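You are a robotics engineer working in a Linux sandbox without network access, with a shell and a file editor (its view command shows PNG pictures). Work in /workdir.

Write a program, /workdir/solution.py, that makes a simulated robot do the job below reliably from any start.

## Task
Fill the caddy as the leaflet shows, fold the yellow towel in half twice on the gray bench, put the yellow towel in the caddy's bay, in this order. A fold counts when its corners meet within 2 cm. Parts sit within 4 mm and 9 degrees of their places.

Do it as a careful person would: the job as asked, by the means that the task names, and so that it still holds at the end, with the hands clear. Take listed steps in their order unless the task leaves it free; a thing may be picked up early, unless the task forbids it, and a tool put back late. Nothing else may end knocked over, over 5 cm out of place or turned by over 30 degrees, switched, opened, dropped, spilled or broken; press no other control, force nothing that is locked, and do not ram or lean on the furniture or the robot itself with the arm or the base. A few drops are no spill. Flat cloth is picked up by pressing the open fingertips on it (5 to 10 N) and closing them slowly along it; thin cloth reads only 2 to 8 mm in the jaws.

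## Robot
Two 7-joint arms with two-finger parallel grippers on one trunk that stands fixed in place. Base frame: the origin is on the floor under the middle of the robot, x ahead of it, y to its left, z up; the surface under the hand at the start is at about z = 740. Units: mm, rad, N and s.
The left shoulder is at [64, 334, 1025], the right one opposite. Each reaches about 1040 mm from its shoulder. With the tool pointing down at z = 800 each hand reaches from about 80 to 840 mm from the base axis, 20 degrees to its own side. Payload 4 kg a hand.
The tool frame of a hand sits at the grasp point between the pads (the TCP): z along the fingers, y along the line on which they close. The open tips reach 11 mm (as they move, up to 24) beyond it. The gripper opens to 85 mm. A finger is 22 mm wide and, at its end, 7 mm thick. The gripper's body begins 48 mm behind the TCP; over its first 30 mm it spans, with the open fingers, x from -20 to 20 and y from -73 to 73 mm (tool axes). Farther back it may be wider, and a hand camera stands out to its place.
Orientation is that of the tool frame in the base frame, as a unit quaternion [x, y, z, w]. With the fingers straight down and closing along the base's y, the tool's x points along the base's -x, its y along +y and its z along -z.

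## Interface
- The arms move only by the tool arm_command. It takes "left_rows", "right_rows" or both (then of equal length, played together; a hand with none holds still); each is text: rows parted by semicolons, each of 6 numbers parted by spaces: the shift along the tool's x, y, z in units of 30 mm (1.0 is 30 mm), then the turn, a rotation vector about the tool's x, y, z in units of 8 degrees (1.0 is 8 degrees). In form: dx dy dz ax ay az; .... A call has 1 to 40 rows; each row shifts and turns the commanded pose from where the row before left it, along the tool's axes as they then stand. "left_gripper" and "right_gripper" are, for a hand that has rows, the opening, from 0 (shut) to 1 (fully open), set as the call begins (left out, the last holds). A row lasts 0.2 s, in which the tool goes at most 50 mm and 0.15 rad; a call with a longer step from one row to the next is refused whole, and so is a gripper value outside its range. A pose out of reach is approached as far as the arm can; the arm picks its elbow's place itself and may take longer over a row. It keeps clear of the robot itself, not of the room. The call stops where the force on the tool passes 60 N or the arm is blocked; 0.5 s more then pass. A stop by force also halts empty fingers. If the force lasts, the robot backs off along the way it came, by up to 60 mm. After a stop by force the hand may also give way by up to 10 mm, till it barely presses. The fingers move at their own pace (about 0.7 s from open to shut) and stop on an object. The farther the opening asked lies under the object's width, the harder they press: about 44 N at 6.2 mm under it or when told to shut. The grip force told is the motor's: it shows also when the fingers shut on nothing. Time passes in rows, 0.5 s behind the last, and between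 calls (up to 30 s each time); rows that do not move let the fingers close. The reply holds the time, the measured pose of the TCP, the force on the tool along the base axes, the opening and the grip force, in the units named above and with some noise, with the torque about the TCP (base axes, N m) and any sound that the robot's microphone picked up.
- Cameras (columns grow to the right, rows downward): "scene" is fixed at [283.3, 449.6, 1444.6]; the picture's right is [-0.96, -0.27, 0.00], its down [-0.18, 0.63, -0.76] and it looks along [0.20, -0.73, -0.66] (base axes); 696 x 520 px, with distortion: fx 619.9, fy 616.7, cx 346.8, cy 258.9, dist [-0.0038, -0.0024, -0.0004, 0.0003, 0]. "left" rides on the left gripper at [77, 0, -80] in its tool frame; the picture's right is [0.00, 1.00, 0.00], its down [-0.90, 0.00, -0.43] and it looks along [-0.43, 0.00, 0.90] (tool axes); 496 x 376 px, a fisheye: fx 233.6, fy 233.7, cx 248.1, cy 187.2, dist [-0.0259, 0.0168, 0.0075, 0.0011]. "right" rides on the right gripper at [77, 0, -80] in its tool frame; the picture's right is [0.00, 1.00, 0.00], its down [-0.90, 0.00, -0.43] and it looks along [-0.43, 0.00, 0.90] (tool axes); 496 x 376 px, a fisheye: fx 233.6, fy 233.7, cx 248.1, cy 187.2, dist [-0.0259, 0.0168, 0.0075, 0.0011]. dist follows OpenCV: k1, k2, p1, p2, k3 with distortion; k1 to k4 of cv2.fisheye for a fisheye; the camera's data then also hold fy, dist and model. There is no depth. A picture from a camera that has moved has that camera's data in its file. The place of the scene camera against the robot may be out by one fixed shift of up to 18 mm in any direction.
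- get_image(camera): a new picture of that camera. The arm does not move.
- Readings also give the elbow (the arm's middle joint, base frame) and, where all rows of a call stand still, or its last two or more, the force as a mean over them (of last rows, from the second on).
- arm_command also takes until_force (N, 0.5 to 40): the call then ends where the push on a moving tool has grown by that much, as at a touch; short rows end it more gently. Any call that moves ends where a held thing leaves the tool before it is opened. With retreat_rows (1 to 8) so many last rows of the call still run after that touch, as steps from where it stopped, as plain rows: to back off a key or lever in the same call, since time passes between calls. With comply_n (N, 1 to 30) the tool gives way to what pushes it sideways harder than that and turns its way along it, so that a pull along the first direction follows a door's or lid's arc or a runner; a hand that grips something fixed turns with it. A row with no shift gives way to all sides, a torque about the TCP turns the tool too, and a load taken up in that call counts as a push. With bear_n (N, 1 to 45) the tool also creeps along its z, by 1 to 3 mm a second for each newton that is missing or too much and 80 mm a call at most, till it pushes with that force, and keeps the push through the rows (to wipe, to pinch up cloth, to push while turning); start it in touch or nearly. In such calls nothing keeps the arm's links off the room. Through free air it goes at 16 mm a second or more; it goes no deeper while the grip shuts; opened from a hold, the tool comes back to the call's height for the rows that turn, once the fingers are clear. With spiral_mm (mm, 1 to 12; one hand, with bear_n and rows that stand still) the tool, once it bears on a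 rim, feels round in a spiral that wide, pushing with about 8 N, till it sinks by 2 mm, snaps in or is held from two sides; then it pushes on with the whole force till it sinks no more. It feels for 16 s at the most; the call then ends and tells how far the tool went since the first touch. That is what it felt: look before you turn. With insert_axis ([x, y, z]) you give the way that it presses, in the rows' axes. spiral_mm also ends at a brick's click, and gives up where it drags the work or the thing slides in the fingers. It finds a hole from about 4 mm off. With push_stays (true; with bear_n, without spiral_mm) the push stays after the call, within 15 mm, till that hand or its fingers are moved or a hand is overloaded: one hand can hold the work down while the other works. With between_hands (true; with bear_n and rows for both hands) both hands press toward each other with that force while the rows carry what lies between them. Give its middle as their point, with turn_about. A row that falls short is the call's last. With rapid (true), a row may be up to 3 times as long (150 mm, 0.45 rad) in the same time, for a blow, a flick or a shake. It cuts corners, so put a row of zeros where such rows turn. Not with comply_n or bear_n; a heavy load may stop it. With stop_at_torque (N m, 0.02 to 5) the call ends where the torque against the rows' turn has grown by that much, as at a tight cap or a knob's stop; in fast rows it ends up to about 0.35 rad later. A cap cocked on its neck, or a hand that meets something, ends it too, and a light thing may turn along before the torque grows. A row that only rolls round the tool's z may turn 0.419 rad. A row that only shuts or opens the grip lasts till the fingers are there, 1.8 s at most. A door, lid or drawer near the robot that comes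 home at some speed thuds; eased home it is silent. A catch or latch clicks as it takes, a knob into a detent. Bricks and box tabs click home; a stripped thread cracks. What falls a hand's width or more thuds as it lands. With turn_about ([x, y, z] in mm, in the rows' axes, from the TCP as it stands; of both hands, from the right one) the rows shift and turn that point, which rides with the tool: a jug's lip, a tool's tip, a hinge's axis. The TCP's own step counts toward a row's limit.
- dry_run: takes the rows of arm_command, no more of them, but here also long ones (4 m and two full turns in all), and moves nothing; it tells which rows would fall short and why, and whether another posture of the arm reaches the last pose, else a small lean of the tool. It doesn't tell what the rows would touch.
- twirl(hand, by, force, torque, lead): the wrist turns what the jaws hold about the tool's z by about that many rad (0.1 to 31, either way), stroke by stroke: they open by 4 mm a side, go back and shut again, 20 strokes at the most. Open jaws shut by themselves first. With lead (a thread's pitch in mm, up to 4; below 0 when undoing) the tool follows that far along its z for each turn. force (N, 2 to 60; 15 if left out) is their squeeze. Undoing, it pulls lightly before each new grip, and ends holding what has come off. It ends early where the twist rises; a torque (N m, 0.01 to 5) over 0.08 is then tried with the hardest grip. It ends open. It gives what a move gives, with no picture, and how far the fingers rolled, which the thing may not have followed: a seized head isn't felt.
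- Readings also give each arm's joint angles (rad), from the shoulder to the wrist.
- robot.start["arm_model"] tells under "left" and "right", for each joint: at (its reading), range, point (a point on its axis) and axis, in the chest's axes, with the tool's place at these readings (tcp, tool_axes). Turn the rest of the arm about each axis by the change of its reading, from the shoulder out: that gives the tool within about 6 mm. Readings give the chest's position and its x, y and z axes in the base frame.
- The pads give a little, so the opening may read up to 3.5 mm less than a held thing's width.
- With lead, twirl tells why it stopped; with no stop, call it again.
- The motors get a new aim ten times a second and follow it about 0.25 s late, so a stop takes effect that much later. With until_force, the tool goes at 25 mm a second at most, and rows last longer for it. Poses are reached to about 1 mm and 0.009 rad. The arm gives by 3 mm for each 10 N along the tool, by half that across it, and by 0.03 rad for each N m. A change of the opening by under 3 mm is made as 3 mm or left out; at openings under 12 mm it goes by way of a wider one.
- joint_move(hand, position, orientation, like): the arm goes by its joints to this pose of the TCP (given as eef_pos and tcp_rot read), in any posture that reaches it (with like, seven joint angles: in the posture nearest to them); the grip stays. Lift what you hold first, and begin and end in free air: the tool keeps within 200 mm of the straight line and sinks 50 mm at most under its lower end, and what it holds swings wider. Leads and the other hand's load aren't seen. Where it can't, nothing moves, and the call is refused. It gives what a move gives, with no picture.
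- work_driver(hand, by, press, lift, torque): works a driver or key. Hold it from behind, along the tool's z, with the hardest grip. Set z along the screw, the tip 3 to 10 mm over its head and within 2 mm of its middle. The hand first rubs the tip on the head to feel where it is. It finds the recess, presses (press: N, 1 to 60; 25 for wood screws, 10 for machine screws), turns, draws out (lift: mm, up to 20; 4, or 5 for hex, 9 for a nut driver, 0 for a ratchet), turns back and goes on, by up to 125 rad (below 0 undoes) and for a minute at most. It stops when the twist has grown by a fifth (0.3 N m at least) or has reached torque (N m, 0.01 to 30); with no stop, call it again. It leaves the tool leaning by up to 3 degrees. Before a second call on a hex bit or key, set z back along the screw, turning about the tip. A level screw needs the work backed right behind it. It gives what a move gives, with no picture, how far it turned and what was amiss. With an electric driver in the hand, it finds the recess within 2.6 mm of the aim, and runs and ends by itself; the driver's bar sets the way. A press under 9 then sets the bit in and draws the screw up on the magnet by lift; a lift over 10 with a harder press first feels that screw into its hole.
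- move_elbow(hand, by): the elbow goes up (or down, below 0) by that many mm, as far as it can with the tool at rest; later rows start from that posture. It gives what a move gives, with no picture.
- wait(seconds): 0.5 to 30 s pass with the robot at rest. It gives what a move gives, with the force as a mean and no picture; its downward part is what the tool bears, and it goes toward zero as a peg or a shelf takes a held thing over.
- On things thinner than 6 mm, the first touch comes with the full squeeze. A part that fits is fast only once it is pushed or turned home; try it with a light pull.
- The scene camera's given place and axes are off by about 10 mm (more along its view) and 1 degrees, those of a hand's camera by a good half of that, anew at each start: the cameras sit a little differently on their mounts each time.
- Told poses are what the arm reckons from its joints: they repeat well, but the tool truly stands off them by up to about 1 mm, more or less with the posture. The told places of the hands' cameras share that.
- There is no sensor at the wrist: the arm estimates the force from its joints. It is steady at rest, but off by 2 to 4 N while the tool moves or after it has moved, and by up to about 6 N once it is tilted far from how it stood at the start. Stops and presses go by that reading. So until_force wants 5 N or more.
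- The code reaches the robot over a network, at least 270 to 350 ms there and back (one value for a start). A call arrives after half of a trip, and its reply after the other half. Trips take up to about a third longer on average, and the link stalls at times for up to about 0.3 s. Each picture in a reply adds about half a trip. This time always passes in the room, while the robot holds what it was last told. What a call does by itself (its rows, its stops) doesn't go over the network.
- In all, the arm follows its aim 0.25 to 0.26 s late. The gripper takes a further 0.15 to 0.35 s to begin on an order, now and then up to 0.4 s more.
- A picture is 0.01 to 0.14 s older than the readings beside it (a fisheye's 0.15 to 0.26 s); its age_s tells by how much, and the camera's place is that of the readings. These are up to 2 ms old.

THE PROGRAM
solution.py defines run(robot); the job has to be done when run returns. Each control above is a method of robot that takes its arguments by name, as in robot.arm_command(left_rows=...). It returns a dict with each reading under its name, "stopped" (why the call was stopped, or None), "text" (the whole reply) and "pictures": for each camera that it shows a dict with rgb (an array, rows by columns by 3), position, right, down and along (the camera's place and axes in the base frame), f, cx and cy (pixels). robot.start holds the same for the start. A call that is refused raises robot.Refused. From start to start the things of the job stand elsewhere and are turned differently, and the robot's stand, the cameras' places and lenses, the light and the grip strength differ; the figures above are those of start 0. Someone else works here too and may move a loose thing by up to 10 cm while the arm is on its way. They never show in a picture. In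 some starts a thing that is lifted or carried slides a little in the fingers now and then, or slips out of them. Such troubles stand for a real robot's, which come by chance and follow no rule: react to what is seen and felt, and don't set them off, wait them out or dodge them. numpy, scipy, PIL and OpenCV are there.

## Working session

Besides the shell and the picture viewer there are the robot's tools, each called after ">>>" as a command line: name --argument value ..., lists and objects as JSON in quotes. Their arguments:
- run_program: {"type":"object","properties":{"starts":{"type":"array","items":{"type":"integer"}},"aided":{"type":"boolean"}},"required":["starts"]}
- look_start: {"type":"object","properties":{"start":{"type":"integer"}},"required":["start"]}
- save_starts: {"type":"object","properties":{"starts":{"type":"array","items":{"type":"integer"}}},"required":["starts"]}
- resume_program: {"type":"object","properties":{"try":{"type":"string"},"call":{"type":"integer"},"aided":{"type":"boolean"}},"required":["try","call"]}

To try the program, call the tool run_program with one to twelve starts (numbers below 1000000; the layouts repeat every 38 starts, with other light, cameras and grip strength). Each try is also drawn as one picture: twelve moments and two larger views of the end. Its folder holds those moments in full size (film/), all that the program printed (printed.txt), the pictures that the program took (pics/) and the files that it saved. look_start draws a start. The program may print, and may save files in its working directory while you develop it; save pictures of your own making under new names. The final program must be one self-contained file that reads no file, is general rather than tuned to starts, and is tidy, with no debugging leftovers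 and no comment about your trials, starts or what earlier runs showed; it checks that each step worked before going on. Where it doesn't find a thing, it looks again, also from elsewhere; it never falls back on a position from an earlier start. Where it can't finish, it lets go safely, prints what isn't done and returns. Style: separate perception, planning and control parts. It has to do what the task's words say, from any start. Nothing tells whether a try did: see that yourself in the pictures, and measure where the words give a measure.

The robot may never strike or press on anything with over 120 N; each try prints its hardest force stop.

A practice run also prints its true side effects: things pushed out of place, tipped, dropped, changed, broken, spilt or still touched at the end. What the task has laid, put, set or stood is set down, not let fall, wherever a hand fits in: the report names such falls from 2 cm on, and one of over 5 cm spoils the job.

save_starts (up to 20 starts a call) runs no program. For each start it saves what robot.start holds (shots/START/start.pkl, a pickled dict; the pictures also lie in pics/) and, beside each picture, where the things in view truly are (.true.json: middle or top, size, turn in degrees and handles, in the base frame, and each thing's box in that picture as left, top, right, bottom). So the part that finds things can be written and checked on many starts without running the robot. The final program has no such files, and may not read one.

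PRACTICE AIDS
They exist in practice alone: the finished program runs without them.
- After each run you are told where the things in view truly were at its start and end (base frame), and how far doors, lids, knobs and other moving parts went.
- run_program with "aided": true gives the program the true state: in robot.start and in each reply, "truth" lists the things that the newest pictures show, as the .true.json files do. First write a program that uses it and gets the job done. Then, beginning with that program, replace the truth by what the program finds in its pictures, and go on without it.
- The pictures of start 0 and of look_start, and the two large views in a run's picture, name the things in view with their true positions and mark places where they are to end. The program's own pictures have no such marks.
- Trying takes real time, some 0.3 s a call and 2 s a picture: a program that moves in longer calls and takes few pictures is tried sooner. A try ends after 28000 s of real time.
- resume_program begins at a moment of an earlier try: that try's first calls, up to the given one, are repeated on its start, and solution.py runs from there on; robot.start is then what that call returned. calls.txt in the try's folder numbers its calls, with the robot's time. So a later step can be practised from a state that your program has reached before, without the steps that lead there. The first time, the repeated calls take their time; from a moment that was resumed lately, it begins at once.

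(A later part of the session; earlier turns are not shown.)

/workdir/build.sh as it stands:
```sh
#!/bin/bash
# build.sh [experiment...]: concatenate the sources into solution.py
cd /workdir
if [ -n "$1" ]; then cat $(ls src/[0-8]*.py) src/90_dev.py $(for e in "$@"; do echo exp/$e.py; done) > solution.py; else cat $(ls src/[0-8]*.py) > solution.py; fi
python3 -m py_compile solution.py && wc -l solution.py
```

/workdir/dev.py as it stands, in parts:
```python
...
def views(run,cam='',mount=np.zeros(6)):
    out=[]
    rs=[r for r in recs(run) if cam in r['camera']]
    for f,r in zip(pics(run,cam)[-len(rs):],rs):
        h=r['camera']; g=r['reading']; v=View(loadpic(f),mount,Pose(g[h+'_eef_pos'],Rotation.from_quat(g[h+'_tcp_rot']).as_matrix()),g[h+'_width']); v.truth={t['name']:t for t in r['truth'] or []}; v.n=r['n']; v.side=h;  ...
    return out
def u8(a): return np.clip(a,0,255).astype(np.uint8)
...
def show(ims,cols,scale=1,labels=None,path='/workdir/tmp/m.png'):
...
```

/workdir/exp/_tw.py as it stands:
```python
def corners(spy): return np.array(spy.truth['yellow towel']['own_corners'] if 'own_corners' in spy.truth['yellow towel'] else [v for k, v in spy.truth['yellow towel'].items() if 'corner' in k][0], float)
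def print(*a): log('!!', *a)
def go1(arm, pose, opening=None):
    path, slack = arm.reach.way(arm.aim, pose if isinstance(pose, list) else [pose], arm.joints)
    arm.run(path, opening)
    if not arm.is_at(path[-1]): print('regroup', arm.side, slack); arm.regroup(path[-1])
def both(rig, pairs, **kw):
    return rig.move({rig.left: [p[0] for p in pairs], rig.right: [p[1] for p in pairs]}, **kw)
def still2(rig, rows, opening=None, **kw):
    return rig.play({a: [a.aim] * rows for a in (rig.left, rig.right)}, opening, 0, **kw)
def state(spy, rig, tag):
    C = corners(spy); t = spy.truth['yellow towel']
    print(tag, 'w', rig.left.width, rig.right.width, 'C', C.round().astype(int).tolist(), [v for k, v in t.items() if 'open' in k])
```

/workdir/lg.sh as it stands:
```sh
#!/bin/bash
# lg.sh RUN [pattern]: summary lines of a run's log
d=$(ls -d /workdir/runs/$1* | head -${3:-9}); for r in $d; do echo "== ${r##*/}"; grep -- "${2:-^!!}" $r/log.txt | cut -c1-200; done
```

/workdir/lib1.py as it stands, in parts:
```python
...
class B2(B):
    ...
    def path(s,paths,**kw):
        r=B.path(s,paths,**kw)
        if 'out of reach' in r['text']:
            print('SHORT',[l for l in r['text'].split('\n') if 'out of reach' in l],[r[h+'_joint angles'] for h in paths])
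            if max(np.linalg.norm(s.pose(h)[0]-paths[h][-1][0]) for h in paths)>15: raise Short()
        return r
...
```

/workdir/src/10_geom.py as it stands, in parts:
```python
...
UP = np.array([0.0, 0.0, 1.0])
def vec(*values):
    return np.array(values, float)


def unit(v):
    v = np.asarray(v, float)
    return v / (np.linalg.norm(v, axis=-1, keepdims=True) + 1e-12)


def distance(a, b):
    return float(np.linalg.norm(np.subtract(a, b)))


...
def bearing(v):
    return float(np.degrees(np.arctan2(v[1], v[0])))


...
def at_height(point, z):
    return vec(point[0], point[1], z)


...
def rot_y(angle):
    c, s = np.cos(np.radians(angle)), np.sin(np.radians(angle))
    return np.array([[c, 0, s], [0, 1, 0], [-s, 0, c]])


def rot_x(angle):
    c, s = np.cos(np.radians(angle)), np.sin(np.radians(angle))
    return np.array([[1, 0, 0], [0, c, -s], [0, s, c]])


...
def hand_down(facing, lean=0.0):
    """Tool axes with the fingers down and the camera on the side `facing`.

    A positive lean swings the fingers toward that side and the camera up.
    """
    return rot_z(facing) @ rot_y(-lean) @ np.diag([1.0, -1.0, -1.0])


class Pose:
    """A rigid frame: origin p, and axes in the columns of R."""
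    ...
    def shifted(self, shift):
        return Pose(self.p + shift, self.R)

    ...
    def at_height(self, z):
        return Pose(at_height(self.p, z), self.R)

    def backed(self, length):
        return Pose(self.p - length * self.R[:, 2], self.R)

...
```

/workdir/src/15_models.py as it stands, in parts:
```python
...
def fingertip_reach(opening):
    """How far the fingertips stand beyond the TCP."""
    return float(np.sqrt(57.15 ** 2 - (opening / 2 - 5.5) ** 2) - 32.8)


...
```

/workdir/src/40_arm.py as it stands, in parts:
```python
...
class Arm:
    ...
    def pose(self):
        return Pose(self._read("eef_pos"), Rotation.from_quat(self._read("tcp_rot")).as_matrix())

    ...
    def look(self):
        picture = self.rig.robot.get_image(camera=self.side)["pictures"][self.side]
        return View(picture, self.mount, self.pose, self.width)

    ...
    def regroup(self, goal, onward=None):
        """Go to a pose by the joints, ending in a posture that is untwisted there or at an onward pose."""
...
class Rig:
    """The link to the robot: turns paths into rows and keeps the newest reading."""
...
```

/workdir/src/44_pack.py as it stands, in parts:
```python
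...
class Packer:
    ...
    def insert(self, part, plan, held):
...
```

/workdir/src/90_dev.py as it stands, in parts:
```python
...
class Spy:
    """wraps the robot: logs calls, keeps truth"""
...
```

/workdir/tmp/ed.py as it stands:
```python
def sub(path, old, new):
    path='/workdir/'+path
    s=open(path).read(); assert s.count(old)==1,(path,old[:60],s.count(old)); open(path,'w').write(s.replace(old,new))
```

```bash
cd /workdir; ./lg.sh 019; grep -v 'img\|^!!' runs/019_start7/log.txt | head -16 | cut -c1-200
```

```text
== 019_start7
!! 7 (32, 1, 12) z 766.2 w 2.9 2.5 corner [ -0.2   7.8 -25.3] after [ 4.7 -6.6  0. ]
!! 7 (32, -4, 12) z 764.8 w 1.1 1.1 corner [  0.7   6.4 -21.6] after [ 5.7 -3.6  0. ]
!! 7 (44, -2, 12) z 767.1 w 2.1 2.1 corner [ -0.2  12.1 -25. ] after [-4.5  4.6  0. ]
!! 7 (44, 9, 12) z 765.2 w 3.2 3.2 corner [ 21.5  -5.2 -27.5] after [ 5.5 -5.5  6. ]
!! 7 (25, -2, 12) z 766.4 w 2.5 2.5 corner [  0.2  11.2 -25.2] after [7.9 1.5 0. ]
!! 7 (32, 4, 12) z 765.0 w 3.6 3.6 corner [ 19.   -0.4 -33.1] after [15.8 -4.  -2. ]
!! 12 (32, -2, 12) z 767.4 w 2.1 2.1 corner [ -0.4  13.3 -24.8] after [3.9 3.1 0. ]
!! 12 (32, -2, 20) z 765.7 w 0.0 0.0 corner [ 17.7  23.6 -35.1] after [-4.9  4.2  1. ]
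!! 4 (32, -2, 12) z 768.0 w 2.9 2.9 corner [ -0.6  10.3 -23.7] after [9.  0.6 3. ]
!! 4 (32, -2, 6) z 765.0 w 3.2 3.2 corner [ 11.5  -1.5 -29.2] after [ 9.4 -9.6 -6. ]
!! 7 (36, -8, 12) z 767.1 w 2.5 2.5 corner [  0.1   9.5 -19.4] after [14.1 -1.1 -1. ]
!! 7 (36, -2, 12) z 766.0 w 3.2 3.2 corner [ 10.3   2.4 -31.2] after [14.7 -5.9  1. ]
!! 7 (50, -2, 20) z 766.3 w 3.6 3.2 corner [ -0.1  18.3 -23.6] after [15.3 -4.1  2. ]
!! 7 (25, -4, 20) z 766.1 w 5.1 1.5 corner [ 23.    9.5 -38.5] after [5.4 5.7 5. ]
!! 7 (32, -2, 6) z 767.2 w 2.5 2.5 corner [  0.3   7.4 -27.2] after [15.   0.4 -4. ]
!! 7 (32, -2, 12) z 765.4 w 2.9 2.5 corner [ 10.1  -4.4 -30.8] after [ 10.9 -12.1  -6. ]
  #2 joint t118.1 r11 l[627.6 269.5 949.9] F[-0.3  1.4  0.1] w85.1 q[ 0.   1.2 -0.   1.3 -1.6]  
  #3 arm_c t120.5 r13 r[604.3 -22.  899.9] F[ 0.8  1.  -2.2] w26.0 q[ 0.5  1.  -0.4  1.3 -2. ]  
  #4 arm_c t123.5 r16 l[627.7 270.3 767.5] F[-0.9  0.3 -0.4] w31.9 q[ 0.   1.4 -0.   0.9 -1.6] r[604.7 -22.6 768.6] F[ 1.7  2.  -2.3] w31.9 q[ 0.5  1.1 -0.5  1.1 -1.9] {'left_gripper': 0.38, 'right_gr
  #5 arm_c t124.8 r17 l[628.5 270.2 765.5] F[-1.1 -0.1  4.7] w31.9 q[ 0.   1.4 -0.   0.9 -1.6] r[605.1 -22.4 764.2] F[0.7 0.9 4.9] w31.9 q[ 0.5  1.1 -0.5  1.1 -1.9] {'bear_n': 7} 
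  #6 arm_c t130.6 r32 l[628.6 269.6 766.2] F[-1.6 -0.4  7. ] w2.9 q[ 0.   1.4 -0.   0.9 -1.6] r[605.3 -20.8 764.8] F[ 0.6 -0.2  7.7] w1.1 q[ 0.5  1.1 -0.5  1.1 -1.9] {'bear_n': 7, 'left_gripper': 0.0,
  #7 arm_c t132.2 r38 l[627.4 270.2 790.3] F[0.4 0.8 0.3] w2.5 q[ 0.   1.4 -0.   0.9 -1.6] r[603.9 -22.6 788.6] F[-0.7 -1.1 -1.8] w1.1 q[ 0.5  1.1 -0.4  1.1 -1.9] {'left_gripper': 0.0, 'right_gripper'
  #10 arm_c t134.5 r47 l[627.2 268.9 768.6] F[0.8 1.  1.4] w2.5 q[ 0.   1.4 -0.   0.9 -1.6] r[604.6 -21.5 771.9] F[0.9 1.7 4.6] w1.1 q[ 0.5  1.1 -0.4  1.1 -1.9]  
  #11 arm_c t136.6 r51 l[627.5 269.  768.9] F[0.8 1.1 1.2] w31.5 q[ 0.   1.4 -0.   0.9 -1.6] r[604.6 -21.6 771.6] F[ 0.1  0.7 -1.2] w31.9 q[ 0.5  1.1 -0.4  1.1 -1.9] {'left_gripper': 0.38, 'right_grip
  #12 arm_c t138.3 r53 l[628.6 269.1 800.3] F[-0.6 -0.1 -0.4] w31.5 q[ 0.   1.4 -0.   0.9 -1.6] r[603.9 -22.4 799.1] F[ 0.5  0.9 -0.3] w31.9 q[ 0.5  1.1 -0.4  1.1 -1.9]  
  #14 arm_c t140.5 r57 l[628.8 263.1 767.5] F[0.8 0.2 2.5] w44.5 q[ 0.   1.4 -0.   0.9 -1.6] r[591.1 -16.3 766.6] F[ 1.6 -0.6 -0.7] w44.1 q[ 0.4  1.2 -0.4  1.  -1.9] {'left_gripper': 0.52, 'right_grip
  #15 arm_c t146.3 r73 l[629.3 262.8 767.1] F[-0.1  1.   7. ] w2.1 q[ 0.   1.4 -0.   0.9 -1.6] r[591.7 -16.3 765.2] F[-0.5  2.1  6. ] w3.2 q[ 0.4  1.2 -0.4  1.  -1.9] {'bear_n': 7, 'left_gripper': 0.0
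  #16 arm_c t147.8 r77 l[629.1 262.9 792. ] F[-1.7 -0.6 -1. ] w2.1 q[ 0.   1.4 -0.   0.9 -1.6] r[591.1 -17.1 787.5] F[0.6 0.3 0.4] w3.2 q[ 0.5  1.2 -0.4  1.1 -1.9] {'left_gripper': 0.0, 'right_gripper
  #19 arm_c t150.2 r85 l[628.9 262.5 768.4] F[-1.2  0.5  0.2] w2.1 q[ 0.   1.4 -0.1  0.9 -1.6] r[591.4 -17.9 769.2] F[ 2.4 -1.  -2.5] w3.2 q[ 0.4  1.2 -0.4  1.  -1.9]  
  #20 arm_c t151.8 r89 l[628.9 262.8 768.6] F[-1.6  0.6  0.1] w44.1 q[ 0.   1.4 -0.1  0.9 -1.6] r[591.3 -17.8 769.4] F[ 2.3 -1.4 -2.5] w44.5 q[ 0.4  1.2 -0.4  1.  -1.9] {'left_gripper': 0.52, 'right_g
  #21 arm_c t153.4 r91 l[629.3 263.2 799.4] F[ 0.4 -1.   1.3] w44.1 q[ 0.1  1.3 -0.   0.9 -1.6] r[591.4 -17.4 800.2] F[-0.1  0.8 -2. ] w44.5 q[ 0.5  1.1 -0.4  1.1 -1.9]  
  #23 arm_c t155.6 r95 l[634.1 266.7 767.4] F[-1.2 -0.1  1.1] w24.9 q[ 0.1  1.3 -0.1  0.9 -1.6] r[608.4 -13.8 767.7] F[ 1.6  0.1 -0.7] w32.5 q[ 0.4  1.1 -0.4  1.1 -1.9] {'left_gripper': 0.29, 'right_g
```

```bash
cd /workdir; python3 - <<'EOF'
from dev import *
V=views('019_start7')[1:]
def z(v): return cv2.resize(u8(v.rgb[130:260,168:328]),None,fx=1.25,fy=1.25,interpolation=cv2.INTER_CUBIC)
show([z(v) for k in range(3) for v in V[k::3][:7]],7,1,[f'{v.side[0]}{v.n}' for k in range(3) for v in V[k::3][:7]])
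EOF
```

```text
(no output)
```

View /workdir/tmp/m.png

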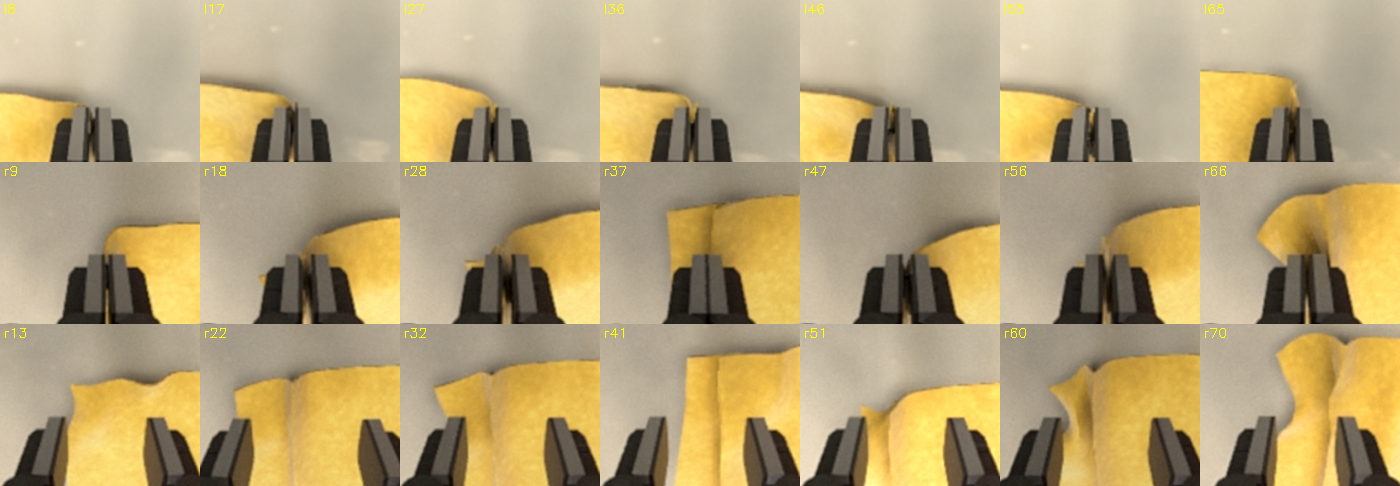

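```bash
cd /workdir; cat >> exp/_tw.py <<'EOF'
def edge_poses(a, b, n, op=28, inset=-4, side=12, z=767.5):
    """a: left corner, b: right corner, n: outward normal"""
    u = unit(at_height(a - b, 0)); f = bearing(u); n = np.cross(u, UP) * np.sign(np.cross(u, UP) @ n)
    return tuple(Pose(at_height(c - n * (inset + op / 2) - s * u * side, z), hand_down(f if s > 0 else f + 180)) for c, s in ((a, 1), (b, -1)))
def pinch2(rig, g, op=28, force=7):
    both(rig, [tuple(p.shifted(25 * UP) for p in g), g], step=20, opening=op)
    still2(rig, 1, 0, bear_n=force); print('pinch', rig.left.width, rig.right.width, rig.left.pose.p[2], rig.right.pose.p[2])
def pair(x, y, z, w, lean=0):
    return tuple(Pose([x, y + s * w / 2, z], rot_y(-lean) @ hand_down(90 * s)) for s in (1, -1))
def edge_of(C, d):
    e = C[np.argsort(-(C @ d))[:2]]; return e[np.argsort(-e[:, 1])]
def overview(spy, rig, tag, x, y):
    both(rig, [tuple(a.aim.shifted(70 * UP) for a in (rig.left, rig.right))], step=25, settle=0)
    both(rig, [(Pose([450, 480, 1000], hand_down(90)), Pose([x, y - 60, 980], hand_down(-90, 15)))], opening=85); rig.right.look(); state(spy, rig, tag)
EOF
cat > exp/t3.py <<'EOF'
def run(robot):
    spy = Spy(robot); rig = Rig(spy); L, R = rig.left, rig.right; X = vec(1, 0, 0)
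    L.look(); g = edge_poses(*edge_of(corners(spy), X), X)
    L.regroup(g[0].at_height(950)); go1(R, g[1].at_height(900))
    pinch2(rig, g); Y = 140; W = distance(g[0].p, g[1].p)
    both(rig, [pair(610, Y, 800, W), pair(450, Y, 980, W), pair(330, Y, 1075, W)], step=25, settle=4, opening=0); state(spy, rig, 'hang'); R.look()
    both(rig, [pair(370, Y, 1040, W), pair(690, Y, 790, W, 15), pair(720, Y, 770, W, 15)], step=25, settle=1); state(spy, rig, 'laid'); R.look()
    still2(rig, 1, 28); overview(spy, rig, 'lay1', 560, Y)
    g = edge_poses(*edge_of(corners(spy), -X), -X); W = distance(g[0].p, g[1].p)
    both(rig, [tuple(p.at_height(900) for p in g)], opening=28); pinch2(rig, g); x = g[0].p[0]
    both(rig, [pair(x, Y, 800, W), pair(x + 30, Y, 980, W), pair(330, Y, 1075, W)], step=25, settle=4, opening=0); state(spy, rig, 'hang'); R.look()
    both(rig, [pair(370, Y, 1040, W), pair(690, Y, 790, W, 15), pair(720, Y, 785, W, 15)], step=25, settle=1); R.look(); state(spy, rig, 'laid')
    e = edge_poses(*edge_of(corners(spy), -X), -X, 44, 0, z=772); s = L.aim, R.aim; print('target', e[0].p, e[1].p)
    mid = tuple(Pose(at_height((a.p + b.p) / 2, 765 + 125), b.R) for a, b in zip(s, e))
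    both(rig, [mid, tuple(p.shifted(12 * UP) for p in e), e], step=20, settle=2); R.look(); state(spy, rig, 'folded')
    still2(rig, 1, 28); state(spy, rig, 'opened'); R.look(); L.look()
    overview(spy, rig, 'fold1', 500, Y)
EOF
./build.sh _tw t3
```

```text
2039 solution.py
```

>>> resume_program --try "010_start7" --call 48 --aided true

```text
start 7: the program ran to its end; ended at 174 s after 28 calls; force stops 0; side effects: none; picture: runs/020_start7/film.png
truly, at the start (base frame, mm): green caddy middle [610.0, -217.0, 755.0], turned -84.0 degrees; bamboo rib middle [623.0, -454.0, 776.0], turned -87.0 degrees; blue rib middle [666.0, -452.0, 776.0], turned -87.0 degrees; red rib middle [580.0, -456.0, 776.0], turned -87.0 degrees; slip jar middle [785.0, -543.0, 765.0], turned -40.0 degrees; texture roller middle [496.0, -630.0, 773.0], turned 53.0 degrees; round stamp middle [565.0, -584.0, 766.0], turned 108.0 degrees; square stamp middle [616.0, -376.0, 775.0], turned -11.0 degrees; slip brush middle [388.0, -425.0, 819.0], turned -87.0 degrees; yellow towel middle [596.0, 51.0, 758.0], its own corners [[558.0, 61.0, 743.0], [508.0, 123.0, 764.0], [673.0, 19.0, 741.0], [651.0, -46.0, 748.0]], 24% lying open; gray bench top [735.0, -170.0, 740.0], turned -90.0 degrees; caddy's bay top [664.0, -211.0, 746.0], turned -84.0 degrees; drying board middle [525.0, -459.0, 754.0], turned -87.0 degrees
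truly, at the end (base frame, mm): green caddy middle [610.0, -217.0, 755.0], turned -84.0 degrees; bamboo rib middle [623.0, -454.0, 776.0], turned -87.0 degrees; blue rib middle [666.0, -452.0, 776.0], turned -87.0 degrees; red rib middle [580.0, -456.0, 776.0], turned -87.0 degrees; slip jar middle [785.0, -543.0, 765.0], turned -40.0 degrees; square stamp middle [616.0, -376.0, 775.0], turned -11.0 degrees; slip brush middle [388.0, -425.0, 819.0], turned -87.0 degrees; yellow towel middle [525.0, 175.0, 743.0], its own corners [[450.0, 19.0, 745.0], [453.0, 16.0, 741.0], [460.0, 333.0, 741.0], [474.0, 330.0, 745.0]], 49% lying open; gray bench top [735.0, -170.0, 740.0], turned -90.0 degrees; caddy's bay top [664.0, -211.0, 746.0], turned -84.0 degrees
```

```bash
cd /workdir; ./lg.sh 020; cat > vw.py <<'EOF'
import sys
from dev import *
V=views(sys.argv[1]); cols=int(sys.argv[2]) if len(sys.argv)>2 else 4
if len(sys.argv)>3: V=eval('V['+sys.argv[3]+']') if ':' in sys.argv[3] else [v for v in V if v.n in eval(sys.argv[3]+',')]
show([v.rgb[:330,28:468] for v in V],cols,min(1.3,1400/cols/440),[f'{v.side[0]}{v.n}' for v in V])
EOF
python3 vw.py 020_start7 4 1:
```

```text
== 020_start7
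!! pinch 0.0 0.0 766.2 766.1
!! hang w 0.0 0.0 C [[411, -30, 761], [615, -35, 742], [645, 280, 741], [374, 267, 749]] [0.81]
!! laid w 0.0 0.0 C [[411, -30, 761], [615, -35, 742], [645, 280, 741], [374, 267, 749]] [0.81]
!! SHORT ['right hand out of reach, approached as far as the arm can: row 9 (row 9: joint 4, 6 at its end (1 is at the shoulder); short by 17.0 mm and 0.035 rad)']
!! lay1 w 85.1 85.1 C [[411, -30, 761], [615, -35, 742], [645, 280, 741], [374, 267, 749]] [0.81]
!! pinch 2.5 2.1 766.0 769.7
!! hang w 2.5 1.5 C [[330, -11, 1042], [332, 10, 764], [364, 322, 794], [330, 288, 1051]] [0.1]
!! laid w 2.5 1.5 C [[727, -10, 759], [444, 11, 741], [474, 328, 741], [724, 289, 764]] [0.91]
!! target [494.8 314.  772. ] [467.   20.9 772. ]
!! folded w 2.5 1.5 C [[466, 10, 750], [452, 14, 741], [462, 332, 741], [495, 324, 750]] [0.49]
!! opened w 28.3 27.6 C [[457, 22, 759], [453, 16, 741], [460, 333, 741], [483, 330, 750]] [0.49]
!! fold1 w 85.1 85.1 C [[450, 19, 745], [453, 16, 741], [460, 333, 741], [474, 330, 745]] [0.49]
```

View /workdir/tmp/m.png

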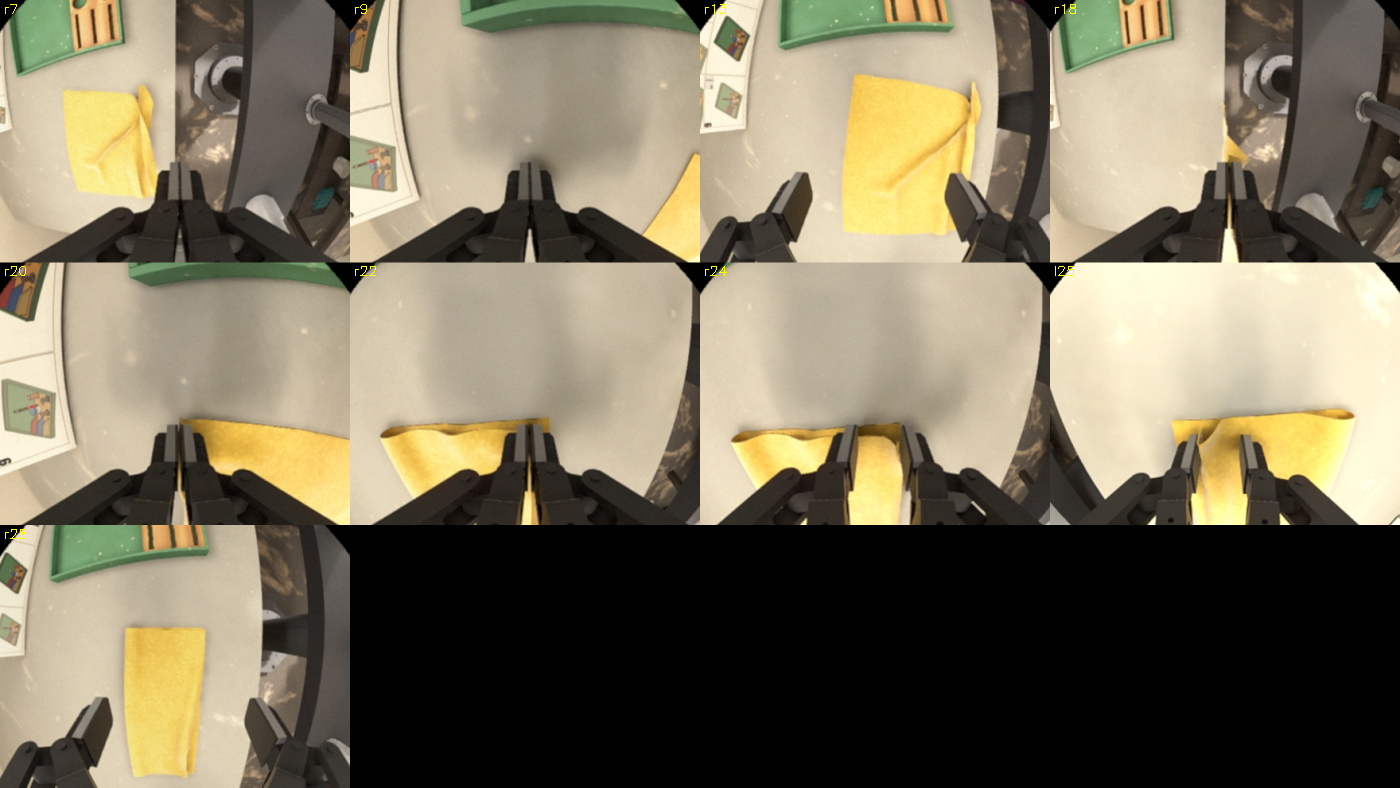

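```bash
cd /workdir; grep -v 'img\|^!!' runs/020_start7/log.txt | sed -n 3,4p | cut -c1-260;  grep 'bear_n' runs/019_start7/log.txt | sed 's/q\[[^]]*\]//g' | cut -c1-200; grep -n 'bear_n' runs/020_start7/calls.txt | head -3
```

```text
  #4 arm_c t121.0 r13 l[634.8 269.1 767.1] F[-1.5 -0.9  1. ] w27.9 q[ 0.   1.3 -0.   0.9 -1.6] r[606.8 -22.4 768. ] F[ 0.9  1.2 -0.2] w29.3 q[ 0.5  1.1 -0.5  1.1 -1.9] {'left_gripper': 0.33, 'right_gripper': 0.33} 
  #5 arm_c t122.6 r16 l[635.5 269.1 766.2] F[-1.  -0.3  2.3] w0.0 q[ 0.   1.3 -0.   0.9 -1.6] r[606.7 -22.4 766.1] F[-1.7 -0.7 -0.5] w0.0 q[ 0.5  1.1 -0.5  1.1 -1.9] {'bear_n': 7, 'left_gripper': 0.0, 'right_gripper': 0.0} 
  #5 arm_c t124.8 r17 l[628.5 270.2 765.5] F[-1.1 -0.1  4.7] w31.9  r[605.1 -22.4 764.2] F[0.7 0.9 4.9] w31.9  {'bear_n': 7} 
  #6 arm_c t130.6 r32 l[628.6 269.6 766.2] F[-1.6 -0.4  7. ] w2.9  r[605.3 -20.8 764.8] F[ 0.6 -0.2  7.7] w1.1  {'bear_n': 7, 'left_gripper': 0.0, 'right_gripper': 0.0} 
  #15 arm_c t146.3 r73 l[629.3 262.8 767.1] F[-0.1  1.   7. ] w2.1  r[591.7 -16.3 765.2] F[-0.5  2.1  6. ] w3.2  {'bear_n': 7, 'left_gripper': 0.0, 'right_gripper': 0.0} 
  #24 arm_c t156.8 r98 l[635.3 266.4 766. ] F[-2.1 -0.8  5.5] w24.9  r[608.1 -13.5 764.4] F[-0.1  0.   2.8] w32.5  {'bear_n': 7} 
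  #25 arm_c t162.6 r115 l[636.1 266.4 766.4] F[ 0.7 -0.4  7. ] w2.5  r[608.5 -12.9 765. ] F[-1.1  0.   6. ] w3.6  {'bear_n': 7, 'left_gripper': 0.0, 'right_gripper': 0.0} 
  #34 arm_c t174.6 r150 l[640.9 267.1 767.4] F[-3.4  1.2 12.1] w2.1  r[631.2  -2.6 765.7] F[-3.5 -3.9 13.1] w0.0  {'bear_n': 12, 'left_gripper': 0.0, 'right_gripper': 0.0} 
  #43 arm_c t185.2 r178 l[642.8 270.4 765.6] F[-1.4 -0.6  3.5] w32.5  r[624.3 -21.3 764.4] F[ 2.5  0.3 -0.3] w31.9  {'bear_n': 4} 
  #44 arm_c t191.0 r195 l[643.6 270.1 768. ] F[-0.1 -0.4  3.9] w2.9  r[624.9 -20.6 765. ] F[2.5 0.4 4.1] w3.2  {'bear_n': 4, 'left_gripper': 0.0, 'right_gripper': 0.0} 
  #53 arm_c t202.4 r225 l[657.3 270.6 767.1] F[-1.6  0.7  8. ] w2.5  r[634.1  -5.3 766. ] F[-0.5 -0.2  9.1] w3.2  {'bear_n': 7, 'left_gripper': 0.0, 'right_gripper': 0.0} 
  #62 arm_c t213.1 r251 l[657.1 261.2 763.2] F[-1.5  1.4  3.9] w50.4  r[656.2   6.9 765.5] F[-2.9  1.3  6.2] w25.3  {'bear_n': 7} 
  #63 arm_c t219.0 r267 l[658.2 261.  766.3] F[-2.2 -0.7  7.1] w3.6  r[656.4   7.9 766.1] F[-1.1  1.9  6.8] w5.1  {'bear_n': 7, 'left_gripper': 0.0, 'right_gripper': 0.0} 
  #72 arm_c t234.6 r320 l[682.  270.3 767.2] F[-1.8 -0.5  6.7] w2.5  r[657.5  -5.9 765.4] F[2.2 1.4 7. ] w2.9  {'bear_n': 7, 'left_gripper': 0.0, 'right_gripper': 0.0} 
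```

```bash
cd /workdir; python3 - <<'EOF'
import sys; sys.path.insert(0,'/workdir/tmp')
from ed import sub
sub('exp/_tw.py','''    still2(rig, 1, 0, bear_n=force); print''','''    still2(rig, 4, bear_n=force); still2(rig, 1, 0, bear_n=force); print''')
EOF
cat > exp/t4.py <<'EOF'
def run(robot):
    spy = Spy(robot); rig = Rig(spy); L, R = rig.left, rig.right; X = vec(1, 0, 0); Y = vec(0, 1, 0)
    R.look()
    trials = [('y', 7, 30, -3, 12), ('y', 12, 40, -3, 12), ('x', 7, 30, -3, 12), ('c', 7, 30, -3, 14), ('y', 7, 44, 8, 12), ('y', 4, 36, -3, 12)]
    for k, (kind, force, op, inset, side) in enumerate(trials):
        C = corners(spy); g = []
        for s in (1, -1):
            two = C[np.argsort(-s * C[:, 1])[:2]]; x, y = two[:, 0].min(), s * (s * two[:, 1]).max()
            if kind == 'y': g.append(Pose([two[:, 0].max() + side, y - s * (inset + op / 2), 772], hand_down(0)))
            if kind == 'c': g.append(Pose([x + 147 - side, y - s * (inset + op / 2), 776], hand_down(0)))
            if kind == 'x': g.append(Pose([x + inset + op / 2, y - s * side, 772], hand_down(90 * s)))
        both(rig, [tuple(p.at_height(830) for p in g)], opening=op)
        pinch2(rig, g, op, force)
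        both(rig, [tuple(p.at_height(805) for p in g)], step=15, opening=0); L.look(); R.look(); state(spy, rig, f'{kind} {force} {op} {inset}')
        both(rig, [tuple(p.at_height(773) for p in g)], step=15)
        still2(rig, 1, op)
        both(rig, [tuple(p.at_height(830) for p in g)], step=15); L.look(); R.look(); state(spy, rig, '   after')
EOF
./build.sh _tw t4; tail -1 runs/020_start7/calls.txt
```

```text
2039 solution.py
76 174.0 s get_image
```

>>> resume_program --try "020_start7" --call 76 --aided true

```text
start 7: the program ran to its end; ended at 296 s after 73 calls; force stops 0; side effects: none; picture: runs/021_start7/film.png
truly, at the start (base frame, mm): green caddy middle [610.0, -217.0, 755.0], turned -84.0 degrees; bamboo rib middle [623.0, -454.0, 776.0], turned -87.0 degrees; blue rib middle [666.0, -452.0, 776.0], turned -87.0 degrees; red rib middle [580.0, -456.0, 776.0], turned -87.0 degrees; slip jar middle [785.0, -543.0, 765.0], turned -40.0 degrees; texture roller middle [496.0, -630.0, 773.0], turned 53.0 degrees; round stamp middle [565.0, -584.0, 766.0], turned 108.0 degrees; square stamp middle [616.0, -376.0, 775.0], turned -11.0 degrees; slip brush middle [388.0, -425.0, 819.0], turned -87.0 degrees; yellow towel middle [596.0, 51.0, 758.0], its own corners [[558.0, 61.0, 743.0], [508.0, 123.0, 764.0], [673.0, 19.0, 741.0], [651.0, -46.0, 748.0]], 24% lying open; gray bench top [735.0, -170.0, 740.0], turned -90.0 degrees; caddy's bay top [664.0, -211.0, 746.0], turned -84.0 degrees; drying board middle [525.0, -459.0, 754.0], turned -87.0 degrees
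truly, at the end (base frame, mm): green caddy middle [610.0, -217.0, 755.0], turned -84.0 degrees; bamboo rib middle [623.0, -454.0, 776.0], turned -87.0 degrees; blue rib middle [666.0, -452.0, 776.0], turned -87.0 degrees; red rib middle [580.0, -456.0, 776.0], turned -87.0 degrees; slip jar middle [785.0, -543.0, 765.0], turned -40.0 degrees; texture roller middle [496.0, -630.0, 773.0], turned 53.0 degrees; round stamp middle [565.0, -584.0, 766.0], turned 108.0 degrees; square stamp middle [616.0, -376.0, 775.0], turned -11.0 degrees; yellow towel middle [499.0, 160.0, 743.0], its own corners [[422.0, 14.0, 741.0], [445.0, 7.0, 741.0], [449.0, 316.0, 741.0], [433.0, 304.0, 763.0]], 51% lying open; gray bench top [735.0, -170.0, 740.0], turned -90.0 degrees; caddy's bay top [664.0, -211.0, 746.0], turned -84.0 degrees
```

```bash
cd /workdir; ./lg.sh 021; python3 - <<'EOF'
from dev import *
V=views('021_start7')[1:]
def z(v): return u8(v.rgb[70:270,133:363])
show([z(v) for k in range(4) for v in V[k::4]],6,1,[f'{v.side[0]}{v.n}' for k in range(4) for v in V[k::4]])
EOF
```

```text
== 021_start7
!! pinch 2.1 1.5 769.6 770.6
!! y 7 30 -3 w 2.1 1.5 C [[446, 25, 778], [452, 12, 741], [462, 330, 741], [471, 323, 773]] [0.47]
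!!    after w 30.0 29.6 C [[448, 22, 755], [451, 13, 741], [461, 328, 741], [472, 325, 743]] [0.49]
!! pinch 4.0 10.4 771.6 765.6
!! y 12 40 -3 w 3.6 10.4 C [[447, 27, 793], [449, 16, 741], [456, 325, 741], [465, 307, 775]] [0.46]
!!    after w 40.5 40.1 C [[441, 22, 744], [449, 16, 741], [456, 325, 741], [465, 321, 743]] [0.48]
!! pinch 1.5 2.9 768.6 766.0
!! x 7 30 -3 w 1.5 2.5 C [[450, 22, 775], [436, 21, 741], [451, 323, 741], [459, 317, 767]] [0.44]
!!    after w 29.6 29.6 C [[429, 22, 742], [438, 20, 741], [452, 324, 741], [446, 312, 741]] [0.49]
!! pinch 1.1 3.2 766.8 765.1
!! c 7 30 -3 w 0.8 2.9 C [[430, 4, 741], [450, 3, 741], [454, 312, 741], [441, 298, 741]] [0.48]
!!    after w 30.0 30.0 C [[430, 4, 741], [450, 3, 741], [454, 312, 741], [441, 298, 741]] [0.49]
!! pinch 3.6 3.2 767.2 766.1
!! y 7 44 8 w 3.6 3.6 C [[427, 29, 759], [445, 16, 741], [452, 305, 741], [434, 278, 777]] [0.44]
!! SHORT ["right hand out of reach, approached as far as the arm can: row 1 (row 1: the arm can't take that pose from this posture; short by 0.0 mm and 0.052 rad)"]
!!    after w 43.5 43.5 C [[431, 15, 741], [445, 13, 741], [451, 307, 741], [434, 282, 741]] [0.48]
!! pinch 2.5 2.9 766.6 765.8
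!! y 4 36 -3 w 2.5 2.9 C [[421, 24, 777], [445, 7, 741], [449, 315, 741], [436, 300, 799]] [0.48]
!!    after w 36.5 35.5 C [[422, 14, 741], [445, 7, 741], [449, 316, 741], [433, 304, 763]] [0.51]
```

View /workdir/tmp/m.png

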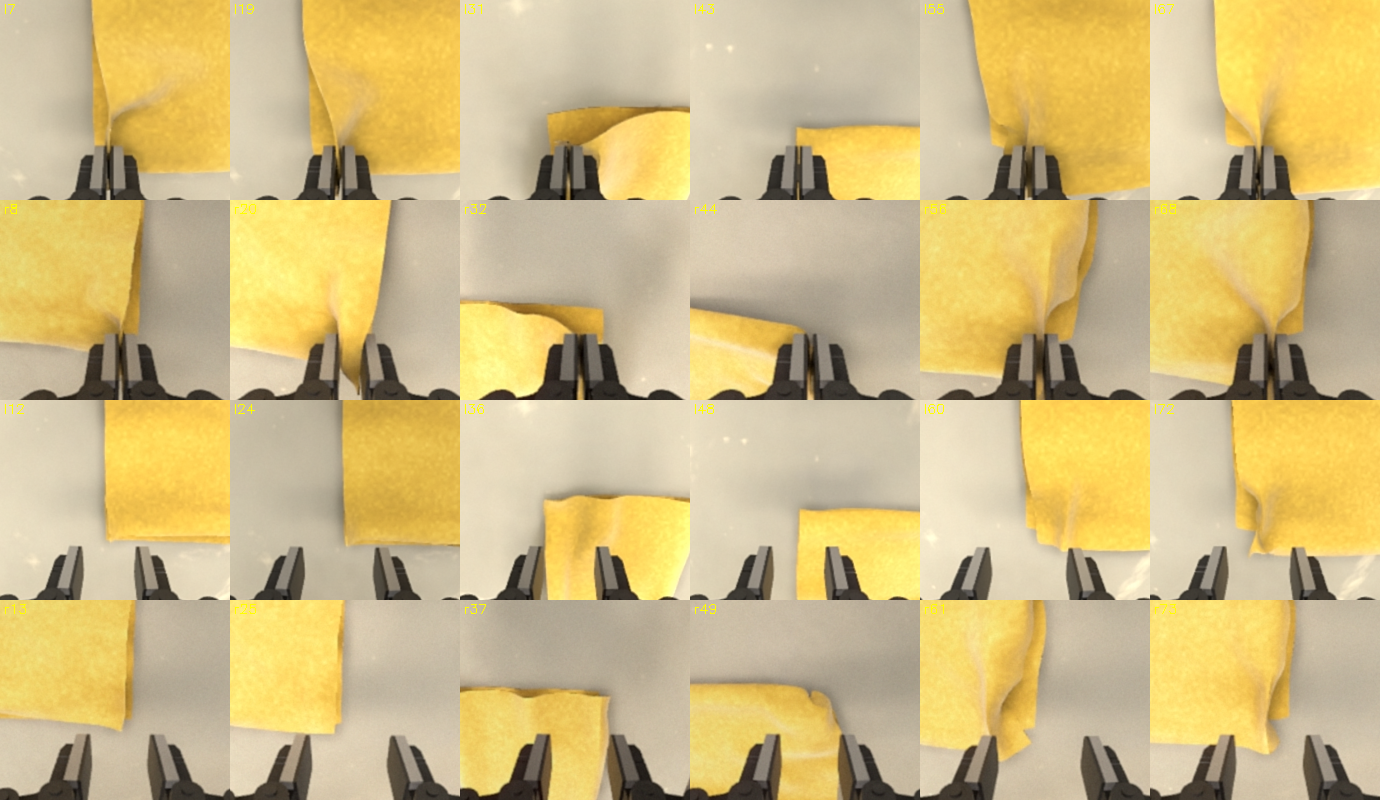

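```bash
cd /workdir; cat > exp/t4.py <<'EOF'
def run(robot):
    spy = Spy(robot); rig = Rig(spy); L, R = rig.left, rig.right; X = vec(1, 0, 0); Y = vec(0, 1, 0)
    R.look()
    trials = [(10, (36, -4, 13, 5), (50, -4, 13, 3.5)), (7, (62, -3, 13, 0), (62, 8, 13, 0)), (25, (40, -3, 13, 0), (40, -3, 13, 3)), (7, (82, -3, 13, 0), (82, 8, 13, 0))]
    for k, (force, *vs) in enumerate(trials):
        C = corners(spy); g = []
        for s, (op, inset, side, tilt) in zip((1, -1), vs):
            two = C[np.argsort(-s * C[:, 1])[:2]]; x, y = two[:, 0].min(), s * (s * two[:, 1]).max()
            g.append(Pose([two[:, 0].max() + side, y - s * (inset + op / 2), 748], rot_x(-s * tilt) @ hand_down(0)).backed(fingertip_reach(op)))
        gr = dict(left_gripper=vs[0][0] / 85, right_gripper=vs[1][0] / 85)
        both(rig, [tuple(p.at_height(830) for p in g), g], step=25, **gr)
        still2(rig, 6, bear_n=force); z = L.pose.p[2], R.pose.p[2]; still2(rig, 1, 0, bear_n=force); print('pinch', z, L.width, R.width)
        both(rig, [tuple(p.at_height(815) for p in g)], step=15, opening=0); L.look(); R.look(); state(spy, rig, f'{force} {vs}')
        both(rig, [tuple(p.at_height(773) for p in g)], step=15)
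        still2(rig, 1, **gr)
        both(rig, [tuple(p.at_height(830) for p in g)], step=15); L.look(); R.look(); state(spy, rig, '   after')
EOF
./build.sh _tw t4
```

```text
2038 solution.py
```

>>> resume_program --try "020_start7" --call 76 --aided true

```text
start 7: the program ran to its end; ended at 251 s after 45 calls; force stops 0; side effects: none; picture: runs/022_start7/film.png
truly, at the start (base frame, mm): green caddy middle [610.0, -217.0, 755.0], turned -84.0 degrees; bamboo rib middle [623.0, -454.0, 776.0], turned -87.0 degrees; blue rib middle [666.0, -452.0, 776.0], turned -87.0 degrees; red rib middle [580.0, -456.0, 776.0], turned -87.0 degrees; slip jar middle [785.0, -543.0, 765.0], turned -40.0 degrees; texture roller middle [496.0, -630.0, 773.0], turned 53.0 degrees; round stamp middle [565.0, -584.0, 766.0], turned 108.0 degrees; square stamp middle [616.0, -376.0, 775.0], turned -11.0 degrees; slip brush middle [388.0, -425.0, 819.0], turned -87.0 degrees; yellow towel middle [596.0, 51.0, 758.0], its own corners [[558.0, 61.0, 743.0], [508.0, 123.0, 764.0], [673.0, 19.0, 741.0], [651.0, -46.0, 748.0]], 24% lying open; gray bench top [735.0, -170.0, 740.0], turned -90.0 degrees; caddy's bay top [664.0, -211.0, 746.0], turned -84.0 degrees; drying board middle [525.0, -459.0, 754.0], turned -87.0 degrees
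truly, at the end (base frame, mm): green caddy middle [610.0, -217.0, 755.0], turned -84.0 degrees; bamboo rib middle [623.0, -454.0, 776.0], turned -87.0 degrees; blue rib middle [666.0, -452.0, 776.0], turned -87.0 degrees; red rib middle [580.0, -456.0, 776.0], turned -87.0 degrees; slip jar middle [785.0, -543.0, 765.0], turned -40.0 degrees; texture roller middle [496.0, -630.0, 773.0], turned 53.0 degrees; round stamp middle [565.0, -584.0, 766.0], turned 108.0 degrees; square stamp middle [616.0, -376.0, 775.0], turned -11.0 degrees; slip brush middle [388.0, -425.0, 819.0], turned -87.0 degrees; yellow towel middle [499.0, 182.0, 745.0], its own corners [[428.0, 57.0, 743.0], [432.0, 47.0, 741.0], [426.0, 313.0, 741.0], [441.0, 323.0, 743.0]], 47% lying open; gray bench top [735.0, -170.0, 740.0], turned -90.0 degrees; caddy's bay top [664.0, -211.0, 746.0], turned -84.0 degrees
```

```bash
cd /workdir; ./lg.sh 022; python3 - <<'EOF'
from dev import *
V=views('022_start7')[1:]
def z(v): return u8(v.rgb[70:270,160:335])
show([z(v) for k in (0,2,1,3) for v in V[k::4]],8,1,[f'{v.side[0]}{v.n}' for k in (0,2,1,3) for v in V[k::4]])
EOF
```

```text
== 022_start7
!! pinch (np.float64(765.2), np.float64(761.7)) 1.5 6.5
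!! 10 [(36, -4, 13, 5), (50, -4, 13, 3.5)] w 1.5 5.5 C [[448, 32, 794], [452, 34, 781], [442, 316, 741], [462, 317, 805]] [0.47]
!!    after w 35.5 50.0 C [[446, 18, 754], [448, 12, 741], [441, 316, 741], [456, 325, 742]] [0.51]
!! pinch (np.float64(760.8), np.float64(760.0)) 4.0 3.6
!! 7 [(62, -3, 13, 0), (62, 8, 13, 0)] w 3.6 3.6 C [[447, 48, 771], [439, 24, 741], [442, 299, 786], [456, 292, 795]] [0.46]
!! SHORT ["right hand out of reach, approached as far as the arm can: row 1 (row 1: the arm can't take that pose from this posture; short by 0.0 mm and 0.052 rad)"]
!!    after w 61.6 61.9 C [[445, 43, 745], [438, 21, 741], [443, 319, 742], [452, 315, 748]] [0.5]
!! pinch (np.float64(763.4), np.float64(763.5)) 3.2 7.2
!! 25 [(40, -3, 13, 0), (40, -3, 13, 3)] w 3.2 0.0 C [[424, 71, 745], [427, 36, 741], [438, 308, 780], [449, 307, 792]] [0.47]
!!    after w 40.1 40.1 C [[424, 71, 745], [427, 36, 741], [440, 333, 743], [448, 334, 748]] [0.49]
!! pinch (np.float64(753.7), np.float64(753.2)) 10.1 3.6
!! 7 [(82, -3, 13, 0), (82, 8, 13, 0)] w 10.4 4.0 C [[429, 95, 800], [427, 85, 770], [435, 293, 790], [445, 293, 794]] [0.38]
!!    after w 82.5 82.1 C [[428, 57, 743], [432, 47, 741], [426, 313, 741], [441, 323, 743]] [0.47]
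```

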